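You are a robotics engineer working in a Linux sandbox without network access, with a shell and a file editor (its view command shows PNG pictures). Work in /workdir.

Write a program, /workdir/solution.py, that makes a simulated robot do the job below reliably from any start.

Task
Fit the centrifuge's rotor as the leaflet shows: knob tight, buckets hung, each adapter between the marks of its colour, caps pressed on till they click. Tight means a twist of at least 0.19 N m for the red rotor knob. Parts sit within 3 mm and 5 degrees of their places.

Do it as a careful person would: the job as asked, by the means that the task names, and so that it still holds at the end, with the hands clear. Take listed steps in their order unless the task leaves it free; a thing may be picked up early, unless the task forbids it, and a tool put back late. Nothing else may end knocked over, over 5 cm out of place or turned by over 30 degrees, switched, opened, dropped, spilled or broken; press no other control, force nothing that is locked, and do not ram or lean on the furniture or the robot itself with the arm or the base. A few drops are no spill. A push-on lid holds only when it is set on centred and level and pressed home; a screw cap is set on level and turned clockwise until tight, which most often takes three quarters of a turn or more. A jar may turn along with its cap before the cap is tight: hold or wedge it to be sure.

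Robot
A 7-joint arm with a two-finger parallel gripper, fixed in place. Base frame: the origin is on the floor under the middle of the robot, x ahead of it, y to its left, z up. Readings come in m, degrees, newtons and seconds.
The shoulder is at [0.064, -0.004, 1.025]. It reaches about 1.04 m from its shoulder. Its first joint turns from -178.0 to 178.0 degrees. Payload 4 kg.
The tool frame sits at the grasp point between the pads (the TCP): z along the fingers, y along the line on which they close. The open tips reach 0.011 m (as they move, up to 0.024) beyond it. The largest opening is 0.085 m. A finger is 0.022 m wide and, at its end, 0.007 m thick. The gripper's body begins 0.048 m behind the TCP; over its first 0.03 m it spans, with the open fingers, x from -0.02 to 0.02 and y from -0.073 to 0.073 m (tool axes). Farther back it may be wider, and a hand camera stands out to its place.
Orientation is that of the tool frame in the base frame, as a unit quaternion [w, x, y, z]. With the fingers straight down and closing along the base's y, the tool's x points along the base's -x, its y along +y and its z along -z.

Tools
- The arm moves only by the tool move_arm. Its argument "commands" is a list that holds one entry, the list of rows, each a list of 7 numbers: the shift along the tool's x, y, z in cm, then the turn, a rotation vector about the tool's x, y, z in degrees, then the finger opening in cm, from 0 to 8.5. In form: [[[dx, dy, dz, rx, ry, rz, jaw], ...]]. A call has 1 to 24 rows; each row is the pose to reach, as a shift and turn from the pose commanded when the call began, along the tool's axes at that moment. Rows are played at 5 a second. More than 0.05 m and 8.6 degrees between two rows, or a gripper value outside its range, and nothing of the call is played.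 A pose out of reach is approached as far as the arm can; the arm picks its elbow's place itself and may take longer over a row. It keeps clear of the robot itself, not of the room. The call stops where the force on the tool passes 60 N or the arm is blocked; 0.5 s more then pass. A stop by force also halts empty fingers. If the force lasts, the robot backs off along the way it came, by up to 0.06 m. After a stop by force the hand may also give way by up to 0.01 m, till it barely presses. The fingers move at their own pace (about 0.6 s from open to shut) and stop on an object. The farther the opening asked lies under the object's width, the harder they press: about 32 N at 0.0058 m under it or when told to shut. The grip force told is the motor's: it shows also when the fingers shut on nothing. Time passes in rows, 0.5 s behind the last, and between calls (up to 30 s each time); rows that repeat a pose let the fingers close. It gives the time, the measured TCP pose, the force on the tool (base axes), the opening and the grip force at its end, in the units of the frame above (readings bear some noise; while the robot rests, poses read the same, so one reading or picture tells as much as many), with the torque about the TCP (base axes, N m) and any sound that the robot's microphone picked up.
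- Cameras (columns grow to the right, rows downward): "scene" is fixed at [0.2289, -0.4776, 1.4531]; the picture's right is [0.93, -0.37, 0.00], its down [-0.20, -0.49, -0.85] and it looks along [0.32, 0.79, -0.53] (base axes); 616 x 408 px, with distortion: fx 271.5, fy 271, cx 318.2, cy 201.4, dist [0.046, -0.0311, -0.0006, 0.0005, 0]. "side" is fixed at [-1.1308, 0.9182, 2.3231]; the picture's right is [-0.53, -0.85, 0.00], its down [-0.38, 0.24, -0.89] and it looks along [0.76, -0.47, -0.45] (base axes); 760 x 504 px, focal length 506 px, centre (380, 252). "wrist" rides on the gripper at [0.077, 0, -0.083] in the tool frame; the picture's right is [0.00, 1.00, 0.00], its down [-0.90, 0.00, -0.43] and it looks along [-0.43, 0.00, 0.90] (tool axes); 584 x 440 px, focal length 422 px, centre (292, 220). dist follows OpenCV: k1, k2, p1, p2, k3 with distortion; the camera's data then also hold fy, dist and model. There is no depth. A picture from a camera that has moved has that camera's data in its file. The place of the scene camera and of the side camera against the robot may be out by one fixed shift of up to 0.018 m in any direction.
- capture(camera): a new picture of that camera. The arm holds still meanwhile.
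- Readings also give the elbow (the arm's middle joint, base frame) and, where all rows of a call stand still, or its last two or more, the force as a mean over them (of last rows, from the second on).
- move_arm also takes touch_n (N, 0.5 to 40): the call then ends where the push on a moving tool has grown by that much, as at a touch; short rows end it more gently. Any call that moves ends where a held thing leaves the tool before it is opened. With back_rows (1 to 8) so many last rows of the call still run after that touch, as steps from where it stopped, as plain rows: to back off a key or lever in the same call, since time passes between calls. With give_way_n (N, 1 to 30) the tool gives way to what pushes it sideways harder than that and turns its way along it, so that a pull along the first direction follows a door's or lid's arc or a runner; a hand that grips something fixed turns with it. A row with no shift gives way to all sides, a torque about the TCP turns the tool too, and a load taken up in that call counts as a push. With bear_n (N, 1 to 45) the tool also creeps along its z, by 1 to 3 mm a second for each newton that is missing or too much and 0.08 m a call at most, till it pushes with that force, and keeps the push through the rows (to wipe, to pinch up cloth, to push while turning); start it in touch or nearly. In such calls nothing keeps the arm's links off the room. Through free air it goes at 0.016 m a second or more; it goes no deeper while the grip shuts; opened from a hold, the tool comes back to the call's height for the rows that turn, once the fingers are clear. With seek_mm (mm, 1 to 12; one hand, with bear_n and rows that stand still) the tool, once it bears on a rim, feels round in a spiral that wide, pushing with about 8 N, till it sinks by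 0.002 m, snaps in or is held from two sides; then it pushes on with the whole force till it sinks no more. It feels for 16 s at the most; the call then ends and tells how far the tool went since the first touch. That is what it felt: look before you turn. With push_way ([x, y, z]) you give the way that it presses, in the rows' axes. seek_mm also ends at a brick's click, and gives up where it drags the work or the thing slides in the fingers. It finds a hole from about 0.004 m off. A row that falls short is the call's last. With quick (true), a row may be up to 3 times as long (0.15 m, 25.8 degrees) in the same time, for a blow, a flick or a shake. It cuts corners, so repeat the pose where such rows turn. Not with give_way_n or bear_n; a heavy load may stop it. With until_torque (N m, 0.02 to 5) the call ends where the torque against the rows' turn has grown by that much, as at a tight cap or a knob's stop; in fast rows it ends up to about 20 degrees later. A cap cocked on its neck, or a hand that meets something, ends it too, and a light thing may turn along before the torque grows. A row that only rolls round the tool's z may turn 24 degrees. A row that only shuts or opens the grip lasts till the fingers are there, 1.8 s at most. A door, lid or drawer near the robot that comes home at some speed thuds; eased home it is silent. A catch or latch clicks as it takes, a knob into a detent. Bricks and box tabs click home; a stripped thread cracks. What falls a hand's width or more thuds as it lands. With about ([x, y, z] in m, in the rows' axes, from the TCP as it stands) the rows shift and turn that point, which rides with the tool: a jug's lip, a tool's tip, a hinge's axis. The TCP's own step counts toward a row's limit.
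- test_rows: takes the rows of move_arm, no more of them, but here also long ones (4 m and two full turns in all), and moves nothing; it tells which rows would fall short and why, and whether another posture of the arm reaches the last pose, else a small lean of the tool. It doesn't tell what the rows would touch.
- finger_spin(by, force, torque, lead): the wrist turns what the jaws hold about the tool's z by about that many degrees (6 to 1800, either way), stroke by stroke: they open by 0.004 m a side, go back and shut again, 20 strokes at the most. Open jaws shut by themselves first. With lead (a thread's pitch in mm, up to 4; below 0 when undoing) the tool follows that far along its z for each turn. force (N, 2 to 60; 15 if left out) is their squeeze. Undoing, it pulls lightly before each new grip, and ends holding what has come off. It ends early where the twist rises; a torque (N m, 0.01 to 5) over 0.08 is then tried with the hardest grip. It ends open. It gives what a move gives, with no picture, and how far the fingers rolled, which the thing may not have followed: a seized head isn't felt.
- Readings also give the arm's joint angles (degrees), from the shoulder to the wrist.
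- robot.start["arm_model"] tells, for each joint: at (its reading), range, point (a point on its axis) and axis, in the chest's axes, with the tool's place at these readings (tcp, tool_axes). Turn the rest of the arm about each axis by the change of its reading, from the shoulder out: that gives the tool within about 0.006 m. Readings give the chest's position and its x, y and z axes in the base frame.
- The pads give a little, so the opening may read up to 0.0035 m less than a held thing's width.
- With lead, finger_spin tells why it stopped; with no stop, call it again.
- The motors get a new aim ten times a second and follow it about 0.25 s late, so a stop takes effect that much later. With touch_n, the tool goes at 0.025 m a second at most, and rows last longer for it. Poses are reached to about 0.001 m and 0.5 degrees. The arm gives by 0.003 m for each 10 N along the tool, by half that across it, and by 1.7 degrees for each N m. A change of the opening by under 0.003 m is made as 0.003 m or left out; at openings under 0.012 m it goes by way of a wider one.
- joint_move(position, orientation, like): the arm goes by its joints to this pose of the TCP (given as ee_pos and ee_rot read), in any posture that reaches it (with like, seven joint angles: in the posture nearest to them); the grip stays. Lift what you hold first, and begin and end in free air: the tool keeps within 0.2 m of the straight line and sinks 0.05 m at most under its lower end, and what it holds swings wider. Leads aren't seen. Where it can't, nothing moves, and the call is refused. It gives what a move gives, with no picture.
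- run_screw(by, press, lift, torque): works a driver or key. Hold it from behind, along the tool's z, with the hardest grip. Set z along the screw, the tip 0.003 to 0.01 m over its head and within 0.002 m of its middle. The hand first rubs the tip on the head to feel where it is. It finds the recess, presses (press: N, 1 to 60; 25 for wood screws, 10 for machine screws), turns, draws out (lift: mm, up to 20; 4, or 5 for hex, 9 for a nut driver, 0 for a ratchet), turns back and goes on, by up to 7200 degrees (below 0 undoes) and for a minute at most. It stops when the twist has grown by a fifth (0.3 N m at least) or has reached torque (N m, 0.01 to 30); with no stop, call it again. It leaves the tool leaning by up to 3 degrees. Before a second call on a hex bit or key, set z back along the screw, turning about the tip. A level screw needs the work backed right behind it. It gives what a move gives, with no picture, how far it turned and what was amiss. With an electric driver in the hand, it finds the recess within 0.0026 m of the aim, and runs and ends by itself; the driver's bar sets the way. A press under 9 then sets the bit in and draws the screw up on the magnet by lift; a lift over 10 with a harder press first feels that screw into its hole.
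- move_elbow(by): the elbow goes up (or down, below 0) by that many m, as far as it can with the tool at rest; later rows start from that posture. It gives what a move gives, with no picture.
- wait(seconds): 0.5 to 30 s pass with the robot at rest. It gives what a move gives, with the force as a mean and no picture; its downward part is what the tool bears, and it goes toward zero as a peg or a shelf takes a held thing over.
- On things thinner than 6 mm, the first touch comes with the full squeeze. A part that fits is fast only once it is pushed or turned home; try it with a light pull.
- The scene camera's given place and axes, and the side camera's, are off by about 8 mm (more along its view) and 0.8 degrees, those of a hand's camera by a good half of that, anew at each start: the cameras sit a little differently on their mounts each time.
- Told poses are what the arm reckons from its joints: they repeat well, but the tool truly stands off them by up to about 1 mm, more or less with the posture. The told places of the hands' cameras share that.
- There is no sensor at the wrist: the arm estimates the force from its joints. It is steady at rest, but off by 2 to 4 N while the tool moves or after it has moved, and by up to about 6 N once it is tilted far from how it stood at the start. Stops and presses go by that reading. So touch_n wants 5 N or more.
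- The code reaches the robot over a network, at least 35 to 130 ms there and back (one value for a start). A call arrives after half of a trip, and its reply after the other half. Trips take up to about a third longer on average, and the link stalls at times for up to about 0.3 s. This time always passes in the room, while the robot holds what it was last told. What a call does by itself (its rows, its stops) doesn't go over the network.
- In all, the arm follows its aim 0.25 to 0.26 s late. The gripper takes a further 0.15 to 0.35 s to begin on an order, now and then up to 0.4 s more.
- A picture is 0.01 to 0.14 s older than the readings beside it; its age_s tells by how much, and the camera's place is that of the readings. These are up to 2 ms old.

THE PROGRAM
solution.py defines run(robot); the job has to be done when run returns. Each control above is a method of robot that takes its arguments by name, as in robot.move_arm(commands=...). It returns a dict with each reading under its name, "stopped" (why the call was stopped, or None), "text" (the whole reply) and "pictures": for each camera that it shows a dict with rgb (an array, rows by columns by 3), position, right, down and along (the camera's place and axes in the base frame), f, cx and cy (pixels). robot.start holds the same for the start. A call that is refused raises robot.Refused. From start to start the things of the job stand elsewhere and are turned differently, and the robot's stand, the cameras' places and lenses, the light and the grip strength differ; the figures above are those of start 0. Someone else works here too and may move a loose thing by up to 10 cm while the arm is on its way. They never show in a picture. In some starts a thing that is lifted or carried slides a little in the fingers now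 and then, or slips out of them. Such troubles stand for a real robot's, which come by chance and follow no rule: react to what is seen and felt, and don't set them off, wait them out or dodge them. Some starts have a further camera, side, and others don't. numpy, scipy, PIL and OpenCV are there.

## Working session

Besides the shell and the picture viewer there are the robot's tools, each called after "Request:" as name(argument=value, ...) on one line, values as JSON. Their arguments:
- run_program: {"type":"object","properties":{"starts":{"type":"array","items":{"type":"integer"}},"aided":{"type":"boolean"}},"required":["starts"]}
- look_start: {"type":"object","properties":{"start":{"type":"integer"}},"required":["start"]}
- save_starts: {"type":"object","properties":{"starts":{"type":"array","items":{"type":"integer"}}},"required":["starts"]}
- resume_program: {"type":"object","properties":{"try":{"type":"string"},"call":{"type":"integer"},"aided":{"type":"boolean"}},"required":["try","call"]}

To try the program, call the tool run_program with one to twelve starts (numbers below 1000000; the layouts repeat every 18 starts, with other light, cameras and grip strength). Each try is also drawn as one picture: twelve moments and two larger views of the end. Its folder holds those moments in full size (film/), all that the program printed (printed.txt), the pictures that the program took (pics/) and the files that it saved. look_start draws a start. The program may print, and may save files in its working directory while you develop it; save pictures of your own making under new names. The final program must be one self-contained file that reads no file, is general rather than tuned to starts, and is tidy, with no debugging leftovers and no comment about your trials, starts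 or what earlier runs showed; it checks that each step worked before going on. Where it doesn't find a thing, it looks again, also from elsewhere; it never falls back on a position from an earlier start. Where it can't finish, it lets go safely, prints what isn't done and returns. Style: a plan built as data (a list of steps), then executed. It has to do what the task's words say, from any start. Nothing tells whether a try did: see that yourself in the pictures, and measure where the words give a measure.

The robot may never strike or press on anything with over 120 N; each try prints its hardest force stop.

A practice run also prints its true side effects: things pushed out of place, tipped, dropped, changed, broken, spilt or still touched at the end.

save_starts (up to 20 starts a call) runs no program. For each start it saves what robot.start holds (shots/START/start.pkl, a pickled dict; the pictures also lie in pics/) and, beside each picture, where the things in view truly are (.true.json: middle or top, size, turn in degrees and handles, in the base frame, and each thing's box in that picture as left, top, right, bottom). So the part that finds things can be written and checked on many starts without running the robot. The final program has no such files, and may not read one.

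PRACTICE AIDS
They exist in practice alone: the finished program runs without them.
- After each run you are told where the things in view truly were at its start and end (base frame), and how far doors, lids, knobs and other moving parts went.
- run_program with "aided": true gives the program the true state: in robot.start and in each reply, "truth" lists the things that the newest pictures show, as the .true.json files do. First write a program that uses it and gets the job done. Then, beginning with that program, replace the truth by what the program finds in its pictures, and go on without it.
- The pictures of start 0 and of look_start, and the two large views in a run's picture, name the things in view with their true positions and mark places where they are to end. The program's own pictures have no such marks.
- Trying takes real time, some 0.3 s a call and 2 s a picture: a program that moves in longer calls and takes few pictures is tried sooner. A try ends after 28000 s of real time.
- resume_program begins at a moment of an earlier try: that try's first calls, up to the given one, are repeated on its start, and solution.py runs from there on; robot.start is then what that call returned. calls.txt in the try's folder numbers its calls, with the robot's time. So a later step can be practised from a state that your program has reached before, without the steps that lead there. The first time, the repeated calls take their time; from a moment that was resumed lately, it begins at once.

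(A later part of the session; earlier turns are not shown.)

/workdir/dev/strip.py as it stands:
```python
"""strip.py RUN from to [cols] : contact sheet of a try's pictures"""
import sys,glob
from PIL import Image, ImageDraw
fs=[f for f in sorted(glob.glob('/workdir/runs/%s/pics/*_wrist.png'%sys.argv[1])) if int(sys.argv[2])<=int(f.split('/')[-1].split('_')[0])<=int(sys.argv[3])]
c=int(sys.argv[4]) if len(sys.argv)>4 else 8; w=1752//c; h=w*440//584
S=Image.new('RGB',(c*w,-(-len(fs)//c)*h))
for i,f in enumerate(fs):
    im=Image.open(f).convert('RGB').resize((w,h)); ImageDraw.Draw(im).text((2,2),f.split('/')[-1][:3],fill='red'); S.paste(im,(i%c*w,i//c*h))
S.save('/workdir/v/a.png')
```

```bash
cd /workdir && cat src/50_parts.py src/60_scene.py
```

```text
# ---------------------------------------------------------------- the parts
# A part's frame lies in the middle of its foot, with z along its axis.

@dataclass(frozen=True)
class Shape:
    colour: str
    profile: tuple      # (radius, height) of the circles that bound it
    mouth: tuple        # (radius, height) of its opening
    tips_at: float      # the height down to which the finger tips take it

    @property
    def radius(self):
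        return max(radius for radius, _ in self.profile)

    @property
    def height(self):
        return self.profile[-1][1]


ADAPTER_PROFILE = ((0.0169, 0.0), (0.0184, 0.0015), (0.0184, 0.086))
SHAPES = {
    "rotor": Shape(None, ((0.018, 0.0), (0.018, 0.030)), (0.0046, 0.030), 0.018),
    "knob": Shape("red", ((0.0085, 0.0), (0.009, 0.0069), (0.0159, 0.007), (0.0159, 0.020)), (0.00415, 0.020), 0.004),
    "bucket": Shape(None, ((0.020, 0.0), (0.022, 0.002), (0.022, 0.076)), (0.0192, 0.0742), 0.061),
    "blue adapter": Shape("blue", ADAPTER_PROFILE, (0.0145, 0.0855), 0.074),
    "yellow adapter": Shape("yellow", ADAPTER_PROFILE, (0.0085, 0.0855), 0.074),
    "cap": Shape("green", ((0.0254, 0.0), (0.0255, 0.024), (0.0235, 0.026)), (0.0222, 0.0015), 0.004),
}
FLANGE_RADIUS, FLANGE_TOP, FLANGE_FLAT = 0.025, 0.069, 360 / 16
PIN_RADIUS, PIN_HEIGHT, PIN_END = 0.003, 0.052, 0.031
ARM_INNER, ARM_OUTER, ARM_END, ARM_TOP = 0.0235, 0.0315, 0.075, 0.016
NOTCH_RADIUS, NOTCH_FLOOR = 0.062, 0.007
MARK_MIDDLE, MARK_HALVES = (0.0435, 0.0275), (0.00955, 0.00355)
LEAST_AGREEMENT = {"rotor": 0.7, "knob": 0.72, "bucket": 0.5, "blue adapter": 0.7, "yellow adapter": 0.7, "cap": 0.6}
SEAT_COLOURS = ("yellow", "blue", "yellow", "blue")


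def silhouette(view, pose, profile, shade, count=64):
    """The outer contour of a round body as this view shows it, apart from where that is hollow."""
    points = np.vstack([circle(radius, height, 60)[0] for radius, height in profile])
    pixels = view.project(carry(pose, points))
    hull = cv2.convexHull(np.float32(pixels), clockwise=True, returnPoints=False).ravel()
    hull = np.r_[hull, hull[0]]
    length = np.r_[0, np.cumsum(norm(np.diff(pixels[hull], axis=0), axis=1))]
    here, ahead = (np.stack([np.interp((np.arange(count) + lead) / count * length[-1], length, column)
                             for column in points[hull].T], axis=1) for lead in (0, 0.1))
    on_body = norm(here[:, :2], axis=1) < np.interp(here[:, 2], *np.transpose(profile)[::-1]) + 0.0005
    along = (ahead - here)[on_body]
    return Edge(here[on_body], along / (norm(along, axis=1, keepdims=True) + 1e-12), shade)


def mark_poses():
    """Colour and pose, in the rotor's frame, of the eight marks."""
    return [(colour, turn("z", 90 * seat) @ shift(MARK_MIDDLE[0], side * MARK_MIDDLE[1], ARM_TOP))
            for seat, colour in enumerate(SEAT_COLOURS) for side in (1, -1)]


@lru_cache
def rotor_edges():
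    points, along = rectangle(np.zeros(3), *MARK_HALVES, 4)
    edges = [Edge(*circle(*SHAPES["rotor"].mouth, 24), "dark")]
    for shade in ("yellow", "blue"):
        marks = [mark for colour, mark in mark_poses() if colour == shade]
        edges.append(Edge(np.vstack([carry(mark, points) for mark in marks]),
                          np.vstack([along @ mark[:3, :3].T for mark in marks]), shade))
    return edges


def behind(points, eye, radius, height):
    """Which points are hidden from the eye by a disc on the z axis."""
    share = (height - points[..., 2:]) / (eye[2] - points[..., 2:] + 1e-12)
    return (share[..., 0] > 0) & (norm((points + (eye - points) * share)[..., :2], axis=-1) < radius)


def bucket_outline(view, pose):
    """The ends, the contour and the flange of a bucket, as far as they stand out from where the view is taken."""
    shape, eye = SHAPES["bucket"], within(pose, view.eye)
    ray = eye - UP * shape.mouth[1]
    close, steepness = norm(ray) < 0.14, ray[2] / norm(ray)
    edges = [Edge(*circle(*shape.mouth, 64), "dark")] if steepness > (0.1 if close else 0.4) else []
    if steepness < -0.7 and pose[2, 2] < -0.7 and not close:
        edges.append(Edge(*circle(shape.radius - 0.0005, 0.0015, 64), "dark", 9))
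    elif steepness < -0.4 and eye[2] < -0.02 and norm(eye) < 0.2:
        edges.append(Edge(*circle(*shape.profile[0], 32), "either"))
    if steepness > 0.88 and not close:
        return edges + [Edge(*circle(FLANGE_RADIUS, FLANGE_TOP - 0.001), "light")]
    contour = silhouette(view, pose, shape.profile, "either", 40)
    if steepness > 0.88:
        plain = ~behind(contour.points, eye, FLANGE_RADIUS + 0.002, FLANGE_TOP)
        contour.points, contour.along = contour.points[plain], contour.along[plain]
    elif steepness < 0.4 if close else abs(pose[2, 2]) < 0.5:
        points, along = circle(FLANGE_RADIUS, FLANGE_TOP - 0.0025 * (steepness < 0), 96)
        facing = points[:, :2] @ eye[:2] > 0.4 * FLANGE_RADIUS * norm(eye[:2])
        edges.append(Edge(points[facing], along[facing], "either", 9))
    return edges + [contour]


def outline_of(kind):
    """The function that lists the edges which a part of this kind shows."""
    shape = SHAPES[kind]

    def coloured_outline(view, pose):
        edges = [silhouette(view, pose, shape.profile, shape.colour)]
        side = np.sign(shape.mouth[1] - shape.height / 2)
        ray = within(pose, view.eye) - UP * shape.mouth[1]
        if side * ray[2] > 0.4 * norm(ray):
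            points, along = circle(*shape.mouth, 24)
            edges.append(Edge(points, -side * along, shape.colour))
        return edges

    return {"rotor": lambda *_: rotor_edges(), "bucket": bucket_outline}.get(kind, coloured_outline)


@dataclass(eq=False)
class Part:
    kind: str
    pose: np.ndarray
    sure: bool = True       # false until a part that has turned up somewhere new was looked at closely

    @property
    def middle(self):
        return carry(self.pose, UP * SHAPES[self.kind].height / 2)

    @property
    def skin(self):
        return carry(self.pose, skin_of(self.kind))

    def gap(self, points):
        """Distance of points from this part."""
        shape, local = SHAPES[self.kind], within(self.pose, points)
        gaps = [cylinder_gap(local, shape.radius, 0, shape.height)]
        if self.kind == "rotor":
            folded = np.concatenate([np.sort(abs(local[..., :2])), local[..., 2:]], axis=-1)
            gaps += [box_gap(folded, (ARM_INNER, -1, 0), (ARM_OUTER, ARM_END, ARM_TOP)),
                     box_gap(folded, (-1, -1, 0), (ARM_OUTER, ARM_OUTER, ARM_TOP))]
        elif self.kind == "bucket":
            gaps += [cylinder_gap(local, FLANGE_RADIUS, FLANGE_TOP - 0.0025, FLANGE_TOP),
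                     cylinder_gap((local - UP * PIN_HEIGHT)[..., [0, 2, 1]], PIN_RADIUS, -PIN_END, PIN_END)]
        return np.min(gaps, axis=0)


@lru_cache
def skin_of(kind):
    """Points spread over a part's surface."""
    shape = SHAPES[kind]
    points = [circle(shape.radius, height, 20)[0] for height in np.linspace(0, shape.height, 6)]
    if kind == "rotor":
        arm = box_skin((-ARM_END, ARM_INNER, 0), (ARM_END, ARM_OUTER, ARM_TOP), 0.016)
        points += [carry(turn("z", 90 * seat), arm) for seat in range(4)]
    elif kind == "bucket":
        points += [circle(FLANGE_RADIUS, FLANGE_TOP, 20)[0], [(0, y, PIN_HEIGHT) for y in (PIN_END, -PIN_END)]]
    return np.vstack(points)


def resting(kind, stance):
    """The part's pose over the point of a level surface that lies under its middle."""
    lean = {"upright": 0, "lying": 87.5 if kind == "bucket" else 90, "inverted": 180}[stance]
    pose = turn("y", lean) @ shift(z=-SHAPES[kind].height / 2)
    return raised(pose, -carry(pose, skin_of(kind))[:, 2].min())


def settle(views, kind, guess):
    """Fit a part that rests on a level surface; gives its pose and the agreement."""
    middle = Part(kind, guess).middle
    can_turn = kind == "rotor" or abs(guess[2, 2]) < 0.9
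    pose, share = fit_pose(views, outline_of(kind), guess, leeway((4, 4, 0.8), (0, 0, 6 * can_turn)), pose_of(middle))
    pose = raised(pose, (guess - pose)[2, 3])
    if kind == "bucket" and not can_turn:
        turned, contrast = pin_direction(views, pose)
        return (turned, share) if contrast > 0.33 else (pose, share - 0.15)
    if kind == "cap" and not can_turn and (hollowness(views, pose) - 0.4) * pose[2, 2] > 0:
        return pose @ shift(z=SHAPES[kind].height) @ turn("x", 180), share
    return pose, share


def hollowness(views, pose):
    """By what share a standing cap's upper face is darker than its edge, as it is mouth up; NaN if it is hidden."""
    top = Part("cap", pose).middle + 0.012 * UP
    rings, shares = np.array([top + circle(radius, 0)[0] for radius in (0.017, 0.023)]), []
    for view in views:
        inner, outer = sample(view.shades["light"], view.project(rings))
        shares += list((1 - inner / (outer + 1))[view.shows(rings[0]) & view.shows(rings[1])])
    return np.median(shares) if len(shares) > 15 else np.nan


def propped_fits(views, part):
    """Fits of a part that may lean on something, to views from two sides."""
    outline, fits = outline_of(part.kind), []
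    for lean, yaw in product((25, 60, 90, 120, 155), range(0, 360, 45)):
        middle = pose_of(part.middle) @ turn("z", yaw) @ turn("y", lean) @ turn("z", heading(part.pose[:3, 0]) - yaw)
        guess = middle @ shift(z=-SHAPES[part.kind].height / 2)
        fits.append(fit_pose(views, outline, guess, leeway(10, 15), middle, (16, 12, 8, 5, 3, 2, 1.5)))
    return fits


def pin_direction(views, pose):
    """Turn a bucket's pose about its axis onto its bright pins; also gives how clearly they show."""
    yaws = np.arange(0.0, 360.0, 1.0)
    strips = [[(x, y, PIN_HEIGHT) for x in xs for y in (0.024, 0.026, 0.028, 0.030)]
              for xs in ((-0.002, 0, 0.002), (-0.006, -0.005, -0.004), (0.004, 0.005, 0.006))]
    local = np.einsum("aij,snj->sani", Rotation.from_euler("z", yaws[:, None], degrees=True).as_matrix(), strips)
    total, count = np.zeros(len(yaws)), np.zeros(len(yaws))
    for view in views:
        eye, points = within(pose, view.eye), carry(pose, local)
        shown = view.shows(points)
        for radius, height in ((FLANGE_RADIUS, FLANGE_TOP - 0.002), *SHAPES["bucket"].profile[1:]):
            shown &= ~behind(local, eye, radius + 0.001, height)
        pin, left, right = sample(view.shades["light"], view.project(points))
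        total += np.sum((np.tanh((pin - left) / 25) + np.tanh((pin - right) / 25)) / 2 * shown.all(axis=0), axis=1)
        count += np.sum(shown.all(axis=0), axis=1)
    score = total.reshape(2, -1).sum(axis=0) / (count.reshape(2, -1).sum(axis=0) + 3)
    near = score.argmax() + np.arange(-10, 11)
    weights = np.maximum(score[near % 180] - 0.6 * score.max(), 1e-9)
    return pose @ turn("z", wrapped(np.average(near, weights=weights), 180)), score.max()


def colour_guesses(view, kind, level):
    """Poses in which a coloured part on this level would best fill the largest patch of its colour."""
    shape = SHAPES[kind]
    mask = view.mask(shape.colour) & view.free
    scale = view.focal / (view.eye[2] - level)
    stances = [resting(kind, "upright"), resting(kind, "inverted")]
    stances += [turn("z", yaw) @ resting(kind, "lying") for yaw in range(0, 360, 10)]
    _, labels, stats, _ = cv2.connectedComponentsWithStats(mask)
    area = stats[labels, cv2.CC_STAT_AREA] / (scale ** 2 * 2 * shape.radius * shape.height)
    mask[(area < 0.2) | (area > 12)] = 0
    signed = np.float32(view.free) * (2.0 * np.float32(mask) - 1)
    thickness = cv2.distanceTransform(cv2.morphologyEx(mask, cv2.MORPH_CLOSE, np.ones((9, 9))), cv2.DIST_L2, 5)
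    half = int(scale * (shape.height + 2 * shape.radius))
    for _ in range(6):
        _, thickest, _, seed = cv2.minMaxLoc(thickness)
        if thickest < 0.005 * scale:
            return
        around = cv2.getRectSubPix(signed, (2 * half + 1,) * 2, seed)
        guesses = []
        for stance in stances:
            middle = Part(kind, stance).middle
            pose = pose_of(view.on_level(seed, level + middle[2]) - middle) @ stance
            hull = cv2.convexHull(np.int32(np.round(view.project(Part(kind, pose).skin) - seed + half)))
            stencil = cv2.fillConvexPoly(np.zeros_like(around), hull, 1.0)
            _, overlap, _, best = cv2.minMaxLoc(cv2.filter2D(around, -1, stencil, borderType=cv2.BORDER_CONSTANT))
            place = view.on_level(np.add(seed, best) - half, level + middle[2]) - middle
            guesses.append((overlap, pose_of(place) @ stance))
        guesses = guesses[:2] + sorted(guesses[2:], key=lambda guess: -guess[0])[:3]
        yield [pose for _, pose in guesses]
        filled = view.project(Part(kind, max(guesses, key=lambda guess: guess[0])[1]).skin)
        cv2.fillConvexPoly(thickness, cv2.convexHull(np.int32(filled)), 0)
        cv2.circle(thickness, seed, int(thickest) + 2, 0, -1)


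def rotor_guesses(view, level):
    """Poses in which the rotor's marks would fall on patches of their colours."""
    masks = {colour: view.mask(colour) & view.free for colour in ("yellow", "blue")}
    scale = view.focal / (view.eye[2] - level)
    guesses = []
    for colour, mask in masks.items():
        for contour in cv2.findContours(mask, cv2.RETR_EXTERNAL, cv2.CHAIN_APPROX_NONE)[0]:
            if not 30e-6 < cv2.contourArea(contour) / scale ** 2 < 250e-6:
                continue
            patch = view.on_level(contour[:, 0], level + ARM_TOP)
            yaw = heading(np.linalg.svd(patch - patch.mean(axis=0))[2][0])
            guesses += [pose_of(patch.mean(axis=0)) @ turn("z", yaw + off) @ inv(mark)
                        for own, mark in mark_poses()[:4] if own == colour for off in (0, 180, -5, 5, 175, 185)]

    def hits(pose):
        return sum(sample(masks[colour], view.project((pose @ mark)[None, :3, 3]))[0] for colour, mark in mark_poses())

    yield [pose for pose in sorted(guesses, key=hits)[-3:] if hits(pose) >= 4]


def bucket_guesses(view, level):
    """Places where a standing bucket's bright rim or bottom shows, then those where a lying one's side does."""
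    top, rest = SHAPES["bucket"].mouth[1], resting("bucket", "lying")
    reach, white = min(0.3, view.eye[2] - level - top), view.rgb.min(axis=2)
    light, valid, places = plan_view(view, white, view.on_level(view.centre, level + top), reach, 0.001)
    ring, inside, outside = (ring_mean(light, valid, *radii) for radii in ((19.5, 22), (15, 18), (28, 32)))
    for place in peaks(1 - np.maximum(inside, outside) / (ring + 10), places, 0.25, 0.04, 6):
        yield [pose_of(place - UP * top)]
    plain = (inside > 0.95 * ring) & (view.gap(places) > 0.015)
    for place in peaks((1 - outside / (inside + 1)) * plain, places, 0.25, 0.04, 3):
        yield [pose_of(place - UP * top) @ resting("bucket", "inverted")]
    light, valid, places = plan_view(view, white, view.on_level(view.centre, level + FLANGE_RADIUS), reach, 0.002)
    millimetres, yaws, scores = np.arange(-52, 53, 2), range(0, 180, 10), []
    for yaw in yaws:
        spots = (millimetres + 1j * millimetres[:, None]) * np.exp(-1j * np.radians(yaw))
        beyond = np.maximum(abs(spots.real) - 38, abs(spots.imag) - 21)
        inside = stencil_mean(light, valid, abs(beyond + 6) < 4)
        outside = [stencil_mean(light, valid, (abs(beyond - 5) < 4) & (side * spots.imag > 0)) for side in (1, -1)]
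        scores.append(np.nan_to_num(1 - np.maximum(*outside) / (inside + 1)))
    for place in peaks(np.max(scores, axis=0) * (view.gap(places) > 0.015), places, 0.2, 0.05, 5):
        yaw = yaws[np.array(scores)[:, np.all(places == place, axis=-1)].argmax()]
        yield [pose_of(place - UP * FLANGE_RADIUS) @ turn("z", yaw + flip) @ rest for flip in (0, 180)]


def find_parts(view, kind, level):
    """Parts of one kind that rest on this level, in plain view."""
    if SHAPES[kind].colour:
        groups = colour_guesses(view, kind, level)
    else:
        groups = (rotor_guesses if kind == "rotor" else bucket_guesses)(view, level)
    for guesses in groups:
        fits = [settle([view], kind, guess) for guess in guesses]
        if fits:
            pose, share = max(fits, key=lambda fit: evidence([view], outline_of(kind), fit[0]) + 3 * fit[0][2, 2])
            yield Part(kind, pose, sure=False), share


# ---------------------------------------------------------------- what stands where

ROOMY, TIGHT = 0.012, 0.002
BENCH_FRONT = 0.2           # how far the bench reaches in front of the spindle


class Scene:
    """The centrifuge, the leaflet, the parts fitted so far and the loose parts."""

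    def __init__(self, centrifuge, kinds):
        self.centrifuge, self.bench = centrifuge, centrifuge[2, 3]
        self.lid, self.leaflet = LID_OPEN, None
        self.wanted = Counter(kinds)
        self.loose, self.fitted = [], {}
        self.clear_spots = []       # places of the bench where parts can be put down
        self.phantoms = []          # places where something only looked like a part
        self.vain_searches = 0

    @property
    def lenient(self):
        """Every other vain search is followed by one that takes a closer look at poorer likenesses too."""
        return self.vain_searches % 2 == 1

    def missing(self):
        return self.wanted - Counter(part.kind for part in self.loose)

    def edgewards(self, part):
        """How much nearer than the spindle a part is to the bench's front edge."""
        return max(0.0, -within(self.centrifuge, part.middle)[0])

    def gap(self, points, ignore=None):
        """Room around points. Room towards the bench and the fitted parts, which are well known, counts more."""
        gaps = [centrifuge_gap(within(self.centrifuge, points), self.lid), 5 * (points[..., 2] - self.bench - 0.001)]
        if self.leaflet is not None:
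            gaps.append(leaflet_gap(within(self.leaflet, points)))
        low, high = points.reshape(-1, 3).min(axis=0), points.reshape(-1, 3).max(axis=0)
        for parts, worth in ((self.loose, 1), (self.fitted.values(), 4)):
            gaps += [worth * part.gap(points) for part in parts
                     if part is not ignore and box_gap(part.middle, low, high) < 0.1]
        return np.min(gaps, axis=0)

    def sight(self, view, part=None):
        """The view, knowing what may hide this part."""
        return view.among(lambda points: self.gap(points, part))

    def notice(self, view):
        """Bring the loose parts up to date with a picture: confirm, strike off, then search for the rest."""
        seen, hidden = [], []
        for part in self.loose:
            sight = self.sight(view, part)
            shown = sight.shows(part.skin).mean()
            pose, share = settle([sight], part.kind, part.pose) if shown > 0.5 else (None, 0)
            if share > LEAST_AGREEMENT[part.kind] - 0.1:
                part.pose = pose if shown > 0.7 else part.pose
                seen.append(part)
            elif shown < 0.7:
                hidden.append(part)
        self.loose = seen
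        for kind in self.missing() if view.eye[2] > self.bench + 0.15 and view.camera[2, 2] < -0.7 else ():
            sight = self.sight(view)
            for part in seen:
                if part.kind == kind:
                    sight.cover(part.skin)
            least = LEAST_AGREEMENT[kind] - 0.25 * self.lenient
            finds = find_parts(sight, kind, self.bench)
            for part, share in sorted(finds, key=lambda find: (tilt(find[0].pose) > 135, -find[1])):
                if (share > least and sight.shows(part.skin).mean() > 0.7 and self.edgewards(part) < BENCH_FRONT
                        and all(norm((part.middle - phantom)[:2]) > 0.025 for phantom in self.phantoms)):
                    self.loose.append(part)
        self.loose += [part for part in hidden if self.missing()[part.kind]
                       and all(norm(part.middle - other.middle) > 0.03 for other in self.loose)]
```

```bash
cd /workdir && cat src/70_planner.py; ls runs/037_start148; cat runs/037_start148/printed.txt; ls runs/037_start148/pics | wc -l
```

```text
# ---------------------------------------------------------------- choosing grasps and routes

LINK_RADIUS = 0.048
PAD_DEPTH = 0.008           # from the finger tips back to where the pads meet a part's axis
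RELEASE = 0.008             # how much the fingers open to let go
CARRY_HEIGHT = HOUSING_TOP + 0.022
HANDY_REACH = 0.56
LONGEST_SWING = 140
LEANS = range(-40, 41, 10)
ALL_LEANS = (-2, 2, *range(-180, 180, 5))
SAGS = (0, -3, 3)           # by how much a part may turn in the fingers as it is taken
HANDY = 20                  # the merit of a place from which a lying part can be stood up


@dataclass
class Grasp:
    part: Part
    tool: np.ndarray        # the tool's pose as it grips
    top: np.ndarray         # the pose from which it comes, and to which it lifts
    opening: float          # the opening on the way down
    merit: float

    def lifted(self, height):
        return between(self.tool, self.top, height / (self.top - self.tool)[2, 3])

    def way(self):
        return [between(self.tool, self.top, share) for share in np.linspace(0, 1, 13)]


@dataclass
class Goal:
    pose: np.ndarray        # where the part is to end
    way_in: float           # how far above that it starts to engage
    slack: float = 0.0      # how far above that it may be let go
    merit: float = 0.0
    seat: int = None


def can_grip(up):
    """Given the vertical in the tool's axes: do the fingers point down and close level, with the camera held up?"""
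    return (up[..., 2] < -0.45) & (abs(up[..., 1]) < 0.1) & (up[..., 0] > -0.66)


def grip_width(kind):
    return 2 * (FLANGE_RADIUS if kind == "bucket" else SHAPES[kind].radius)


def grip_on(kind, yaw, lean):
    """The tool's pose in a part's frame when it grips across the part, leaning about the closing line."""
    shape, slant = SHAPES[kind], np.radians(lean)
    height = shape.tips_at + 0.011 * abs(np.sin(slant)) + PAD_DEPTH * abs(np.cos(slant))
    if abs(lean) > (115 if kind == "bucket" else 90):
        height = shape.height - height
    return (turn("z", yaw) @ shift(z=height) @ turn("y", lean + 180)
            @ shift(z=PAD_DEPTH - tip_reach(grip_width(kind))))


def off_flats(part, tool):
    """By how many degrees a grip misses the flats of a bucket's flange, so that it may roll in the fingers."""
    closing = heading(tool[:3, 1] @ part.pose[:3, :3])
    return abs(closing % FLANGE_FLAT - FLANGE_FLAT / 2) if part.kind == "bucket" else 0.0


class Planner:
    def __init__(self, kinematics, scene):
        self.kinematics, self.scene = kinematics, scene
        self.refused = []

    def supposing(self, **changes):
        """A planner for the scene as it would be after these changes."""
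        other = copy(self)
        other.scene = copy(self.scene)
        vars(other.scene).update(changes)
        return other

    def room(self, tools, points, ignore=None):
        """For each tool pose, the least room around points that ride with the tool."""
        tools = np.asarray(tools)
        return self.scene.gap(points @ tools[:, :3, :3].transpose(0, 2, 1) + tools[:, None, :3, 3], ignore).min(axis=1)

    def reaches(self, tool):
        if any(distance(tool, other) < 0.03 and angle(tool, other) < 15 for other in self.refused):
            return False
        joints = self.kinematics.posture(tool)
        return joints is not None and self.scene.gap(self.kinematics.links(joints)).min() > LINK_RADIUS + ROOMY

    def reaches_along(self, tools):
        """Whether the arm gets from the first of these poses to the last without unwinding a joint."""
        ends = tools[0], tools[-1]
        return all(map(self.reaches, ends)) and abs(np.subtract(*map(self.kinematics.posture, ends))).max() < 180

    def twist(self, tool):
        """How far the hand is rolled from having its camera on the side away from the robot."""
        return abs(wrapped(heading(tool[:3, 1]) + 90 - self.kinematics.bearing(tool[:3, 3])))

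    def merit(self, tool, room):
        return 1000 * min(room, ROOMY) - 0.12 * (180 - tilt(tool)) - (self.twist(tool) / 70) ** 2

    def hover(self, pose):
        """How far above this pose a part is carried."""
        return self.scene.bench + CARRY_HEIGHT - pose[2, 3]

    def approaches(self, part, tools, openings):
        """Those of the tool poses at a part to which the hand can come from above the housing, best first."""
        tools = [tool for tool in tools if self.kinematics.stretch(tool) < FULL_STRETCH]
        choices = [(self.merit(tool, room) - 4 * rank - 0.15 * off_flats(part, tool), tool, opening)
                   for rank, opening in enumerate(openings) if tools
                   for tool, room in zip(tools, self.room(tools, hand_skin(opening), part)) if room > TIGHT]
        rise = max(0.04, self.scene.bench + CARRY_HEIGHT - part.skin[:, 2].min())
        for merit, tool, opening in sorted(choices, key=lambda choice: -choice[0]):
            for away in (UP, tool[:3, 2] / tool[2, 2]) if self.reaches(tool) else ():
                grasp = Grasp(part, tool, self.kinematics.eased(shift(*rise * away) @ tool), opening, merit)
                way = grasp.way()
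                rooms = self.room(way, hand_skin(opening), part)
                if rooms.min() > min(rooms[0], ROOMY) - 0.001 and self.reaches(way[6]) and self.reaches_along(way):
                    yield grasp

    def grasps(self, part, goals, leans):
        """The grasps that can reach a part, lift it freely and hold it as one of the goals asks, best first."""
        ups = np.array([goal.pose[2, :3] for goal in goals])
        yaws = np.arange(0, 360, FLANGE_FLAT / 4 if part.kind == "bucket" else 10)
        grips = [grip_on(part.kind, yaw, lean) for yaw in yaws for lean in leans]
        tools = [part.pose @ grip for grip in grips
                 if can_grip((part.pose @ grip)[2, :3]) and can_grip(ups @ grip[:3, :3]).any()]
        openings = [grip_width(part.kind) + spare for spare in (0.016, 0.008)]
        for grasp in self.approaches(part, tools, openings):
            if (part.gap(carry(grasp.tool, hand_skin(grasp.opening))).min() > 0.001
                    and self.room(grasp.way()[2:], within(grasp.tool, part.skin), part).min() > -0.001):
                yield grasp

    def best_goal(self, kind, in_hand, goals, ignore=None, least=TIGHT):
        """Of the places that would do for a held part, the handiest one that has room, or None."""
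        to_tool, hand = inv(in_hand), hand_skin(grip_width(kind) + RELEASE)
        tools = [raised(goal.pose, goal.slack) @ to_tool for goal in goals]
        choices = [(self.merit(tool, ROOMY) + goal.merit, goal, tool)
                   for goal, tool in zip(goals, tools) if can_grip(tool[2, :3])]
        best, highest = None, -np.inf
        for hope, goal, tool in sorted(choices, key=lambda choice: -choice[0]):
            if hope <= highest:
                break
            room = self.room([tool], hand, ignore)[0]
            merit = self.merit(tool, room) + goal.merit
            way = [raised(tool, height) for height in np.linspace(0, self.hover(goal.pose), 5)]
            if (room > least and merit > highest and self.reaches_along(way)
                    and self.room(way, hand, ignore).min() > least):
                best, highest = goal, merit
        return best

    def bench_places(self, part, stance):
        """Poses in which a part can be put on a roomy spot of the bench, near it and off fallen parts by preference."""
        spots, rest = np.array(self.scene.clear_spots), resting(part.kind, stance)
        ahead, left, _ = within(self.scene.centrifuge, spots).T
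        rooms = np.min([self.scene.gap(spots + height * UP, part) for height in (0.02, 0.2)], axis=0)
        merits = 200 * np.minimum(rooms, 0.1) - 50 * abs(ahead)
        roomy = rooms > 0.01 + norm(Part(part.kind, rest).skin[:, :2], axis=1).max()
        fallen = [other for other in self.scene.loose if other is not part and tilt(other.pose) > 20]
        goals, yaws = [], range(0, 360, 10 if stance == "upright" else 20)
        for side in (left > 0, left < 0):
            for rank, spot in enumerate(peaks(np.where(roomy & side, merits, np.nan), spots, -100, 0.04, 4)):
                merit = -rank - 12 * norm(spot - part.middle) - 10 * any(other.gap(spot) < 0.12 for other in fallen)
                goals += [Goal(pose_of(spot) @ turn("z", yaw) @ rest, 0.005, merit=merit) for yaw in yaws]
        return goals

    def lying_places(self, part):
        """Poses in which a part can be laid on the bench, by preference so that the next grasp can stand it up."""
        kind, standing, goals = part.kind, self.bench_places(part, "upright"), []
        grips = [grip_on(kind, 180 * (lean > 0), lean) for lean in (-35, 50, 55)]
        grips = [grip for grip in grips if self.serves(grip, part, standing, SAGS)]
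        without = self.supposing(loose=[other for other in self.scene.loose if other is not part])
        for goal in self.bench_places(part, "lying"):
            handy = any(without.approaches(Part(kind, goal.pose), [goal.pose @ grip for grip in grips],
                                           [grip_width(kind) + 2 * RELEASE]))
            goals += [replace(goal, pose=goal.pose @ turn("z", roll), merit=goal.merit + HANDY * handy)
                      for roll in range(0, 360, 10) if handy or tilt(part.pose) > 135]
        return goals

    def places_aside(self, part):
        """Lists of places on the bench for a part: standing, then lying, then on its head."""
        yield self.bench_places(part, "upright")
        yield self.lying_places(part)
        yield self.bench_places(part, "inverted")

    def regrip(self, part):
        """The best grasp for standing a part on a roomy spot, or else for laying it down there handily; or None."""
        for goals in filter(None, islice(self.places_aside(part), 2 if tilt(part.pose) > 20 else 1)):
            for sags in (SAGS, (0,)):
                if grasp := self.transfer(part, goals, ALL_LEANS, sags):
                    return grasp
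        return None

    def serves(self, grip, part, goals, sags):
        """Whether a part in this grip can go to one of the goals, also if it turns in the fingers by these angles."""
        return all(self.best_goal(part.kind, turn("y", sag) @ inv(grip), goals, part) for sag in sags)

    def transfer(self, part, goals, leans=LEANS, sags=(0,)):
        """The best grasp that can take a part to one of the goals, or None."""
        tried = []
        for grasp in self.grasps(part, goals, leans):
            if any(grasp.tool is tool for tool in tried):
                continue
            if self.serves(inv(part.pose) @ grasp.tool, part, goals, sags):
                return grasp
            tried.append(grasp.tool)
            if len(tried) > 30:
                break
        return None

    def inward(self, grasp):
        """The height and the shift by which a gripped part comes in from the bench's edge before it is lifted."""
        ahead = self.scene.centrifuge[:3, 0]
        short = min(0.14, self.scene.edgewards(grasp.part))
        points = np.vstack([hand_skin(grip_width(grasp.part.kind)), within(grasp.tool, grasp.part.skin)])
        for length, height, swerve in product(np.arange(short, 0.035, -0.03), (0.012, 0.04), (0, 20, -20, 40, -40)):
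            slide = shift(*length * turn("z", swerve)[:3, :3] @ ahead)
            corners = [grasp.lifted(height), slide @ grasp.lifted(height), slide @ grasp.top]
            way = [between(a, b, share) for a, b in zip(corners, corners[1:]) for share in np.linspace(0, 1, 10)]
            if self.room(way, points, grasp.part).min() > 0.005 and all(map(self.reaches, corners)):
                return height, slide
        return 0.006, np.eye(4)

    def drag(self, part):
        """How the shut fingers can come down on a low part, and the motion that draws it into the open; or None."""
        top, tools = np.r_[part.middle[:2], part.skin[:, 2].max()], []
        for side, lean, yaw in product(range(0, 360, 10), (0, 15, 30, 40, 50), range(0, 360, 15)):
            axes = (turn("z", side) @ turn("y", 180 + lean) @ turn("z", yaw))[:3, :3]
            corner = np.r_[-np.sign(axes[2, :2].round(3)) * (0.011, 0.007), tip_reach(0)]
            tools.append(pose_of(top - axes @ corner, axes))
        touches, pulls = list(islice(self.approaches(part, tools, [0.0]), 30)), circle(0.05, 0, 24)[0]
        openness = self.room([shift(*pull) for pull in pulls], np.linspace(top, top + 0.4 * UP, 20), part)
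        openness -= 0.25 * abs(norm((top + pulls - self.kinematics.shoulder)[:, :2], axis=1) - HANDY_REACH)
        skin = part.skin + 0.003 * UP
        pulls = [pull for pull in pulls[np.argsort(-openness)]
                 if self.room([shift(*share * pull) for share in (0.3, 0.6, 1)], skin, part).min() > 0]
        for pull, touch, swivel in product(pulls[:6], touches, (0, 12, -12)):
            slide = shift(*top + pull) @ turn("z", swivel) @ shift(*-top)
            drawn = [between(touch.tool, slide @ touch.tool, 0.5)] + [slide @ tool for tool in touch.way()]
            if (self.kinematics.stretch(drawn[1]) < EASY_STRETCH and all(map(self.reaches, drawn[1::6]))
                    and self.room(drawn, hand_skin(0.0), part).min() > 2 * TIGHT):
                return touch, slide
        return None

    def route(self, start, end, points):
        """Postures by which the arm gets from one posture to another with room for the points, or None."""
        def room(joints):
            tool = self.kinematics.forward(joints)[0]
            return min(self.room([tool], points)[0], self.scene.gap(self.kinematics.links(joints)).min() - LINK_RADIUS)

        def free(a, b):
            return all(room(joints) > needed
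                       for joints in np.linspace(a, b, int(abs((b - a) * [3, 3, 3, 3, 2, 2, 1]).max() / 4) + 3))

        def detours(joints):
            folded = np.r_[joints[0], 5, 0, 85, 0, 90, joints[6]]
            stops = [joints + share * (folded - joints) + swing * np.eye(7)[0]
                     for share, swing in product((0, 0.15, 0.3, 0.6, 1), (0, 8, -8))]
            return [stop for stop in stops if free(joints, stop)]

        needed = min(ROOMY, room(start), room(end)) - 0.002
        ways = [[start, end]]
        if not free(start, end):
            ways = [[start, *stops, end] for stops in product(detours(start), detours(end))]
        for way in sorted(ways, key=lambda way: norm(np.diff(way, axis=0), axis=1).sum()):
            if len(way) == 2 or free(way[1], way[2]):
                swings = [np.linspace(a, b, int(np.ceil(abs(b - a).max() / LONGEST_SWING)) + 1)[1:]
                          for a, b in zip(way, way[1:])]
                return list(np.vstack(swings)) or [end]
        return None


calls.txt
film
film.png
pics
printed.txt
solution.py
The knob resists with about 0.51 N m.
hang bucket 1: the part slipped out of the fingers
hang bucket 1: the bucket does not show properly in the fingers
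hang bucket 1: the bucket is no longer seen where it was
hang bucket 1: the bucket does not show properly in the fingers
hang bucket 1: the bucket does not show properly in the fingers
hang bucket 1: the bucket does not show properly in the fingers
hang bucket 1: the bucket does not show properly in the fingers
hang bucket 1: the bucket is no longer seen where it was
hang bucket 1: the bucket does not show properly in the fingers
hang bucket 3: the bucket does not show properly in the fingers
hang bucket 3: the bucket does not show properly in the fingers
hang bucket 3: the bucket does not show properly in the fingers
hang bucket 3: the bucket has shifted in the fingers
hang bucket 3: the bucket does not show properly in the fingers
hang bucket 3: the bucket does not show properly in the fingers
hang bucket 3: the bucket does not show properly in the fingers
hang bucket 3: the bucket does not show properly in the fingers
hang bucket 3: the bucket has shifted in the fingers
hang bucket 3: the bucket has shifted in the fingers
hang bucket 3: the bucket has shifted in the fingers
hang bucket 3: the bucket has shifted in the fingers
hang bucket 3: the bucket has shifted in the fingers
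Not done: hang bucket 3; hang bucket 4; put blue adapter 1 between the blue marks; put blue adapter 2 between the blue marks; put yellow adapter 1 between the yellow marks; put yellow adapter 2 between the yellow marks; set cap 1 on; set cap 2 on; set cap 3 on; set cap 4 on; press cap 1 till it clicks; press cap 2 till it clicks; press cap 3 till it clicks; press cap 4 till it clicks; check that every part sits in its place
616
```

```bash
cd /workdir && ls runs/037_start148/pics | head -20; ls runs/037_start148/pics | tail -4; head -30 runs/037_start148/calls.txt; wc -l runs/037_start148/calls.txt; cat dev/trace.py; cat dev/loc.py
```

```text
000_scene.json
000_scene.png
000_wrist.json
000_wrist.png
003_wrist.json
003_wrist.png
005_wrist.json
005_wrist.png
009_wrist.json
009_wrist.png
012_wrist.json
012_wrist.png
015_wrist.json
015_wrist.png
018_wrist.json
018_wrist.png
020_wrist.json
020_wrist.png
025_wrist.json
025_wrist.png
993_wrist.json
993_wrist.png
995_wrist.json
995_wrist.png
1 6.7 s joint_move
2 6.7 s capture
3 10.2 s joint_move
4 10.2 s capture
5 14.9 s joint_move
6 19.6 s joint_move
7 19.6 s capture
8 21.7 s joint_move
9 21.7 s capture
10 27.2 s joint_move
11 27.3 s capture
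12 32.4 s joint_move
13 32.4 s capture
14 34.4 s joint_move
15 34.4 s capture
16 39.1 s joint_move
17 42.9 s joint_move
18 43.0 s capture
19 48.3 s joint_move
20 48.3 s capture
21 55.7 s joint_move
22 55.8 s capture
23 62.4 s joint_move
24 62.4 s capture
25 65.8 s joint_move
26 65.8 s capture
27 69.2 s joint_move
28 69.2 s capture
29 74.2 s joint_move
30 74.3 s capture
937 runs/037_start148/calls.txt


# ---- development tracing (not part of the final program)
import pickle as _pk, builtins as _bi, time as _time, traceback as _tb
np.set_printoptions(precision=4, suppress=True, linewidth=200)
_log = open("log.txt", "w")
def LOG(*a):
    _bi.print(*a, file=_log); _log.flush()
def print(*a):
    import sys
    e = sys.exc_info()[1]
    if e is not None and not isinstance(e, Setback): LOG("Error", _tb.format_exc())
    LOG("PRINT", *a); _bi.print(*a)
def vec(T): return np.r_[T[:3,3]*1000,np.degrees(Rotation.from_matrix(T[:3,:3]).as_rotvec())].round(1)
class _Spy:
    def __init__(s, r): s._r = r; s.start = r.start; s.Refused = r.Refused; s.n = 0; s.last = r.start
    def __getattr__(s, name):
        def call(**kw):
            s.n += 1
            try: r = getattr(s._r, name)(**kw)
            except s.Refused as e: LOG(s.n, 'REFUSED', name, e, kw if name != 'move_arm' else ''); raise
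            if name == "capture":
                d = dict(r["pictures"][kw["camera"]]); d["w"] = s.last["grip_width"]; d["truth"] = r.get("truth")
                d["rgb"] = cv2.imencode(".png", np.ascontiguousarray(d["rgb"]))[1]; d.update(_state())
                _pk.dump(d, open("%04d.pkl" % s.n, "wb")); LOG(s.n, "capture", [f.name for f in _tb.extract_stack()[-5:-2]])
            else:
                s.last = r
                LOG(s.n, name, {k: v for k, v in kw.items() if k not in ("commands", "position", "orientation", "like")} or "", "t", r["t"], r["ee_pos"], "F", r["force"], "M", r["moment"][2], "w", r["grip_width"], "q", [round(x) for x in r["joint angles"]], r.get("heard") or "", (r["stopped"] or "")[:60])
            return r
        return call
_job = [None]
def _state():
    j = _job[0]; sc = j.scene; P = lambda p: p and (p.kind, p.pose, bool(p.sure))
    return dict(mount=j.mount, bracket=j.bracket, aim=j.arm.aim, holding=j.arm.holding, jaw=j.arm.jaw, q=j.arm.joints, held=P(j.held), clicked=set(j.clicked), step=_step[0],
                scene=sc and dict(centrifuge=sc.centrifuge, wanted=dict(sc.wanted), loose=[P(p) for p in sc.loose], fitted={k: P(p) for k, p in sc.fitted.items()}, clear_spots=sc.clear_spots, lid=sc.lid, leaflet=sc.leaflet, phantoms=list(sc.phantoms)))
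_init = Job.__init__
def _init2(self, robot, kinds): _init(self, robot, kinds); _job[0] = self
Job.__init__ = _init2
_step = [None]; _LOG = LOG
def LOG(*a):
    if a[0] == "STEP": _step[0] = a[1]
    _LOG(*a)
def _wrap(cls, name, after):
    f = getattr(cls, name)
    def g(self, *a, **k):
        r = f(self, *a, **k); after(self, r, *a); return r
    g.__name__ = name
    setattr(cls, name, g)
_wrap(Job, "look_at_held", lambda j, r, *a: LOG("   held", j.held.kind, "in cf", vec(inv(j.scene.centrifuge) @ r), "in hand", (j.held.middle * 1000).round(1), np.degrees(j.held.pose[:2, 2]).round(1)))
_wrap(Scene, "notice", lambda s, r, *a: LOG("   loose", " ".join("%s(%d,%d%s)" % (p.kind[:3], *(within(s.centrifuge, p.middle)[:2] * 1000), "" if tilt(p.pose) < 3 else " t%d" % tilt(p.pose)) for p in s.loose), "missing", dict(s.missing())))
_wrap(Planner, "transfer", lambda p, g, part, *a: LOG("   grasp", part.kind, (within(p.scene.centrifuge, part.middle) * 1000).round(), g and "merit %.1f lean %.0f twist %.0f open %.3f away %s" % (g.merit, 180 - tilt(g.tool), p.twist(g.tool), g.opening, (g.top - g.tool)[:3, 3].round(2))))
_run = run
def run(robot):
    t = _time.process_time(); spy = _Spy(robot)
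    try: _run(spy)
    except Exception: LOG(_tb.format_exc()); raise
    finally: _bi.print("calls", spy.n, "cpu", round(_time.process_time() - t))
"""loc.py RUNGLOB... : replay the mount fit on the first eight pictures of each try"""
import sys; sys.path.insert(0,'/workdir/dev')
from lib import *
import json,os,time
def PV(f):
    d=json.load(open(f[:-4]+'.json')); d['rgb']=cv2.imread(f)[...,::-1].copy()
    v=View(d,0.0853,CAMERA_ON_TOOL,np.eye(4)); v.d=d; v.name=f.split('/')[-1][:3]; return v
def views_of(d,r=0):
    fs=sorted(glob.glob(d+'/pics/*_wrist.png'))[1:]
    return [PV(f) for f in fs[8*r:8*r+8]]
if __name__=='__main__':
  for g in sys.argv[1:]:
    for d in sorted(glob.glob('/workdir/runs/'+g)):
      for r in range(3 if d.endswith('036_start136') else 1):
        vs=views_of(d,r); c=find_centrifuge(vs[:1])
        if c is None: print(d,'none'); continue
        for off in (np.zeros(3),*circle(0.015,0,4)[0]):
            m,p=fit_mount(vs,spindle_outline,c@shift(*off)); a=np.array([agreement([v],spindle_outline,p) for v in vs])
            print(d.split('/')[-1],'mount',vec(m).round(1),'z',round(p[2,3]*1000,1),'off',vec(inv(c)@p)[:3].round(),a.round(2),flush=True)
            if a.min()>0.38: break
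```

View /workdir/runs/037_start148/film.png

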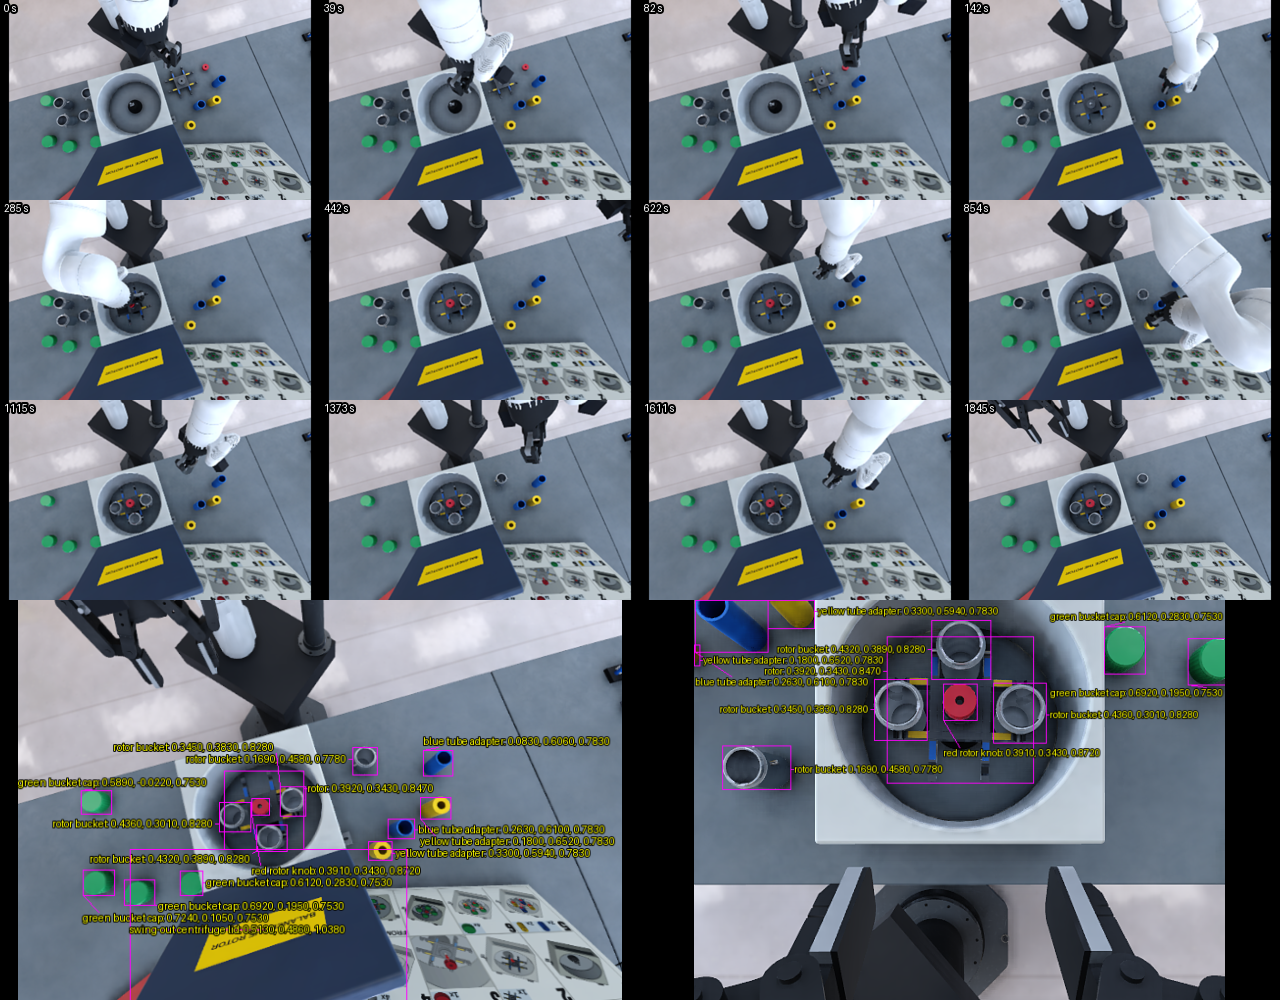

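```bash
cd /workdir && ls runs/037_start148/pics/*_wrist.png | sed 's/.*\///; s/_wrist.png//' | sort -n | tr '\n' ' '; awk '$2>250 && $2<470' runs/037_start148/calls.txt | tr '\n' ';'; python dev/strip.py 037_start148 100 260 8
```

```text
000 003 005 009 012 015 018 020 025 028 031 034 036 039 042 046 049 051 055 057 060 066 068 070 073 079 081 084 087 089 095 097 099 101 107 109 136 139 142 144 146 152 154 156 161 164 166 168 170 173 175 177 179 181 185 187 189 194 196 198 204 207 215 218 220 222 224 226 228 232 234 236 240 242 244 254 256 258 263 266 275 277 279 289 291 293 297 300 309 311 313 316 318 320 325 327 330 335 338 346 348 351 360 362 364 368 371 380 382 384 387 389 393 395 398 401 403 405 410 412 414 418 421 430 432 434 437 439 441 446 448 450 452 453 455 457 463 465 468 470 472 477 480 482 484 485 491 493 496 498 500 505 507 509 513 516 525 527 532 535 537 539 544 546 548 553 557 559 561 566 569 571 573 578 580 582 587 590 599 601 606 609 611 613 618 620 622 626 627 632 634 636 641 644 646 648 653 655 657 662 665 674 676 679 688 690 692 696 699 708 710 713 722 724 726 730 733 741 744 747 750 752 754 759 761 763 768 773 775 778 780 782 785 788 791 795 797 799 804 808 810 812 817 819 821 827 829 831 834 835 839 841 843 848 851 853 855 860 862 864 868 869 872 875 876 880 882 884 889 893 895 897 902 904 906 910 911 915 917 919 924 927 929 931 936 938 940 944 945 948 951 952 956 958 961 966 969 971 973 978 980 982 986 987 991 993 995 93 252.1 s finger_spin;94 284.6 s finger_spin;95 317.4 s finger_spin;96 357.6 s finger_spin;97 358.7 s move_arm;98 359.9 s move_arm;99 361.0 s move_arm;100 362.1 s move_arm;101 363.3 s move_arm;102 364.4 s move_arm;103 365.6 s move_arm;104 366.7 s move_arm;105 373.9 s joint_move;106 375.2 s move_arm;107 375.3 s capture;108 377.4 s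 joint_move;109 377.5 s capture;110 384.7 s joint_move;111 385.9 s move_arm;112 385.9 s capture;113 388.2 s move_arm;114 388.3 s capture;115 391.2 s move_arm;116 391.2 s capture;117 394.1 s move_arm;118 395.0 s move_arm;119 395.8 s move_arm;120 397.7 s move_arm;121 397.8 s capture;122 400.9 s joint_move;123 401.0 s capture;124 403.1 s move_arm;125 403.1 s capture;126 405.7 s move_arm;127 407.2 s move_arm;128 412.1 s joint_move;129 413.5 s move_arm;130 413.5 s capture;131 419.9 s joint_move;132 419.9 s capture;133 426.4 s joint_move;134 426.5 s capture;135 432.0 s joint_move;136 432.1 s capture;137 436.9 s joint_move;138 436.9 s capture;139 442.5 s joint_move;140 442.5 s capture;141 448.9 s joint_move;142 448.9 s capture;143 453.8 s joint_move;144 453.9 s capture;145 459.1 s joint_move;146 459.2 s capture;147 465.3 s joint_move;148 465.3 s capture;
```

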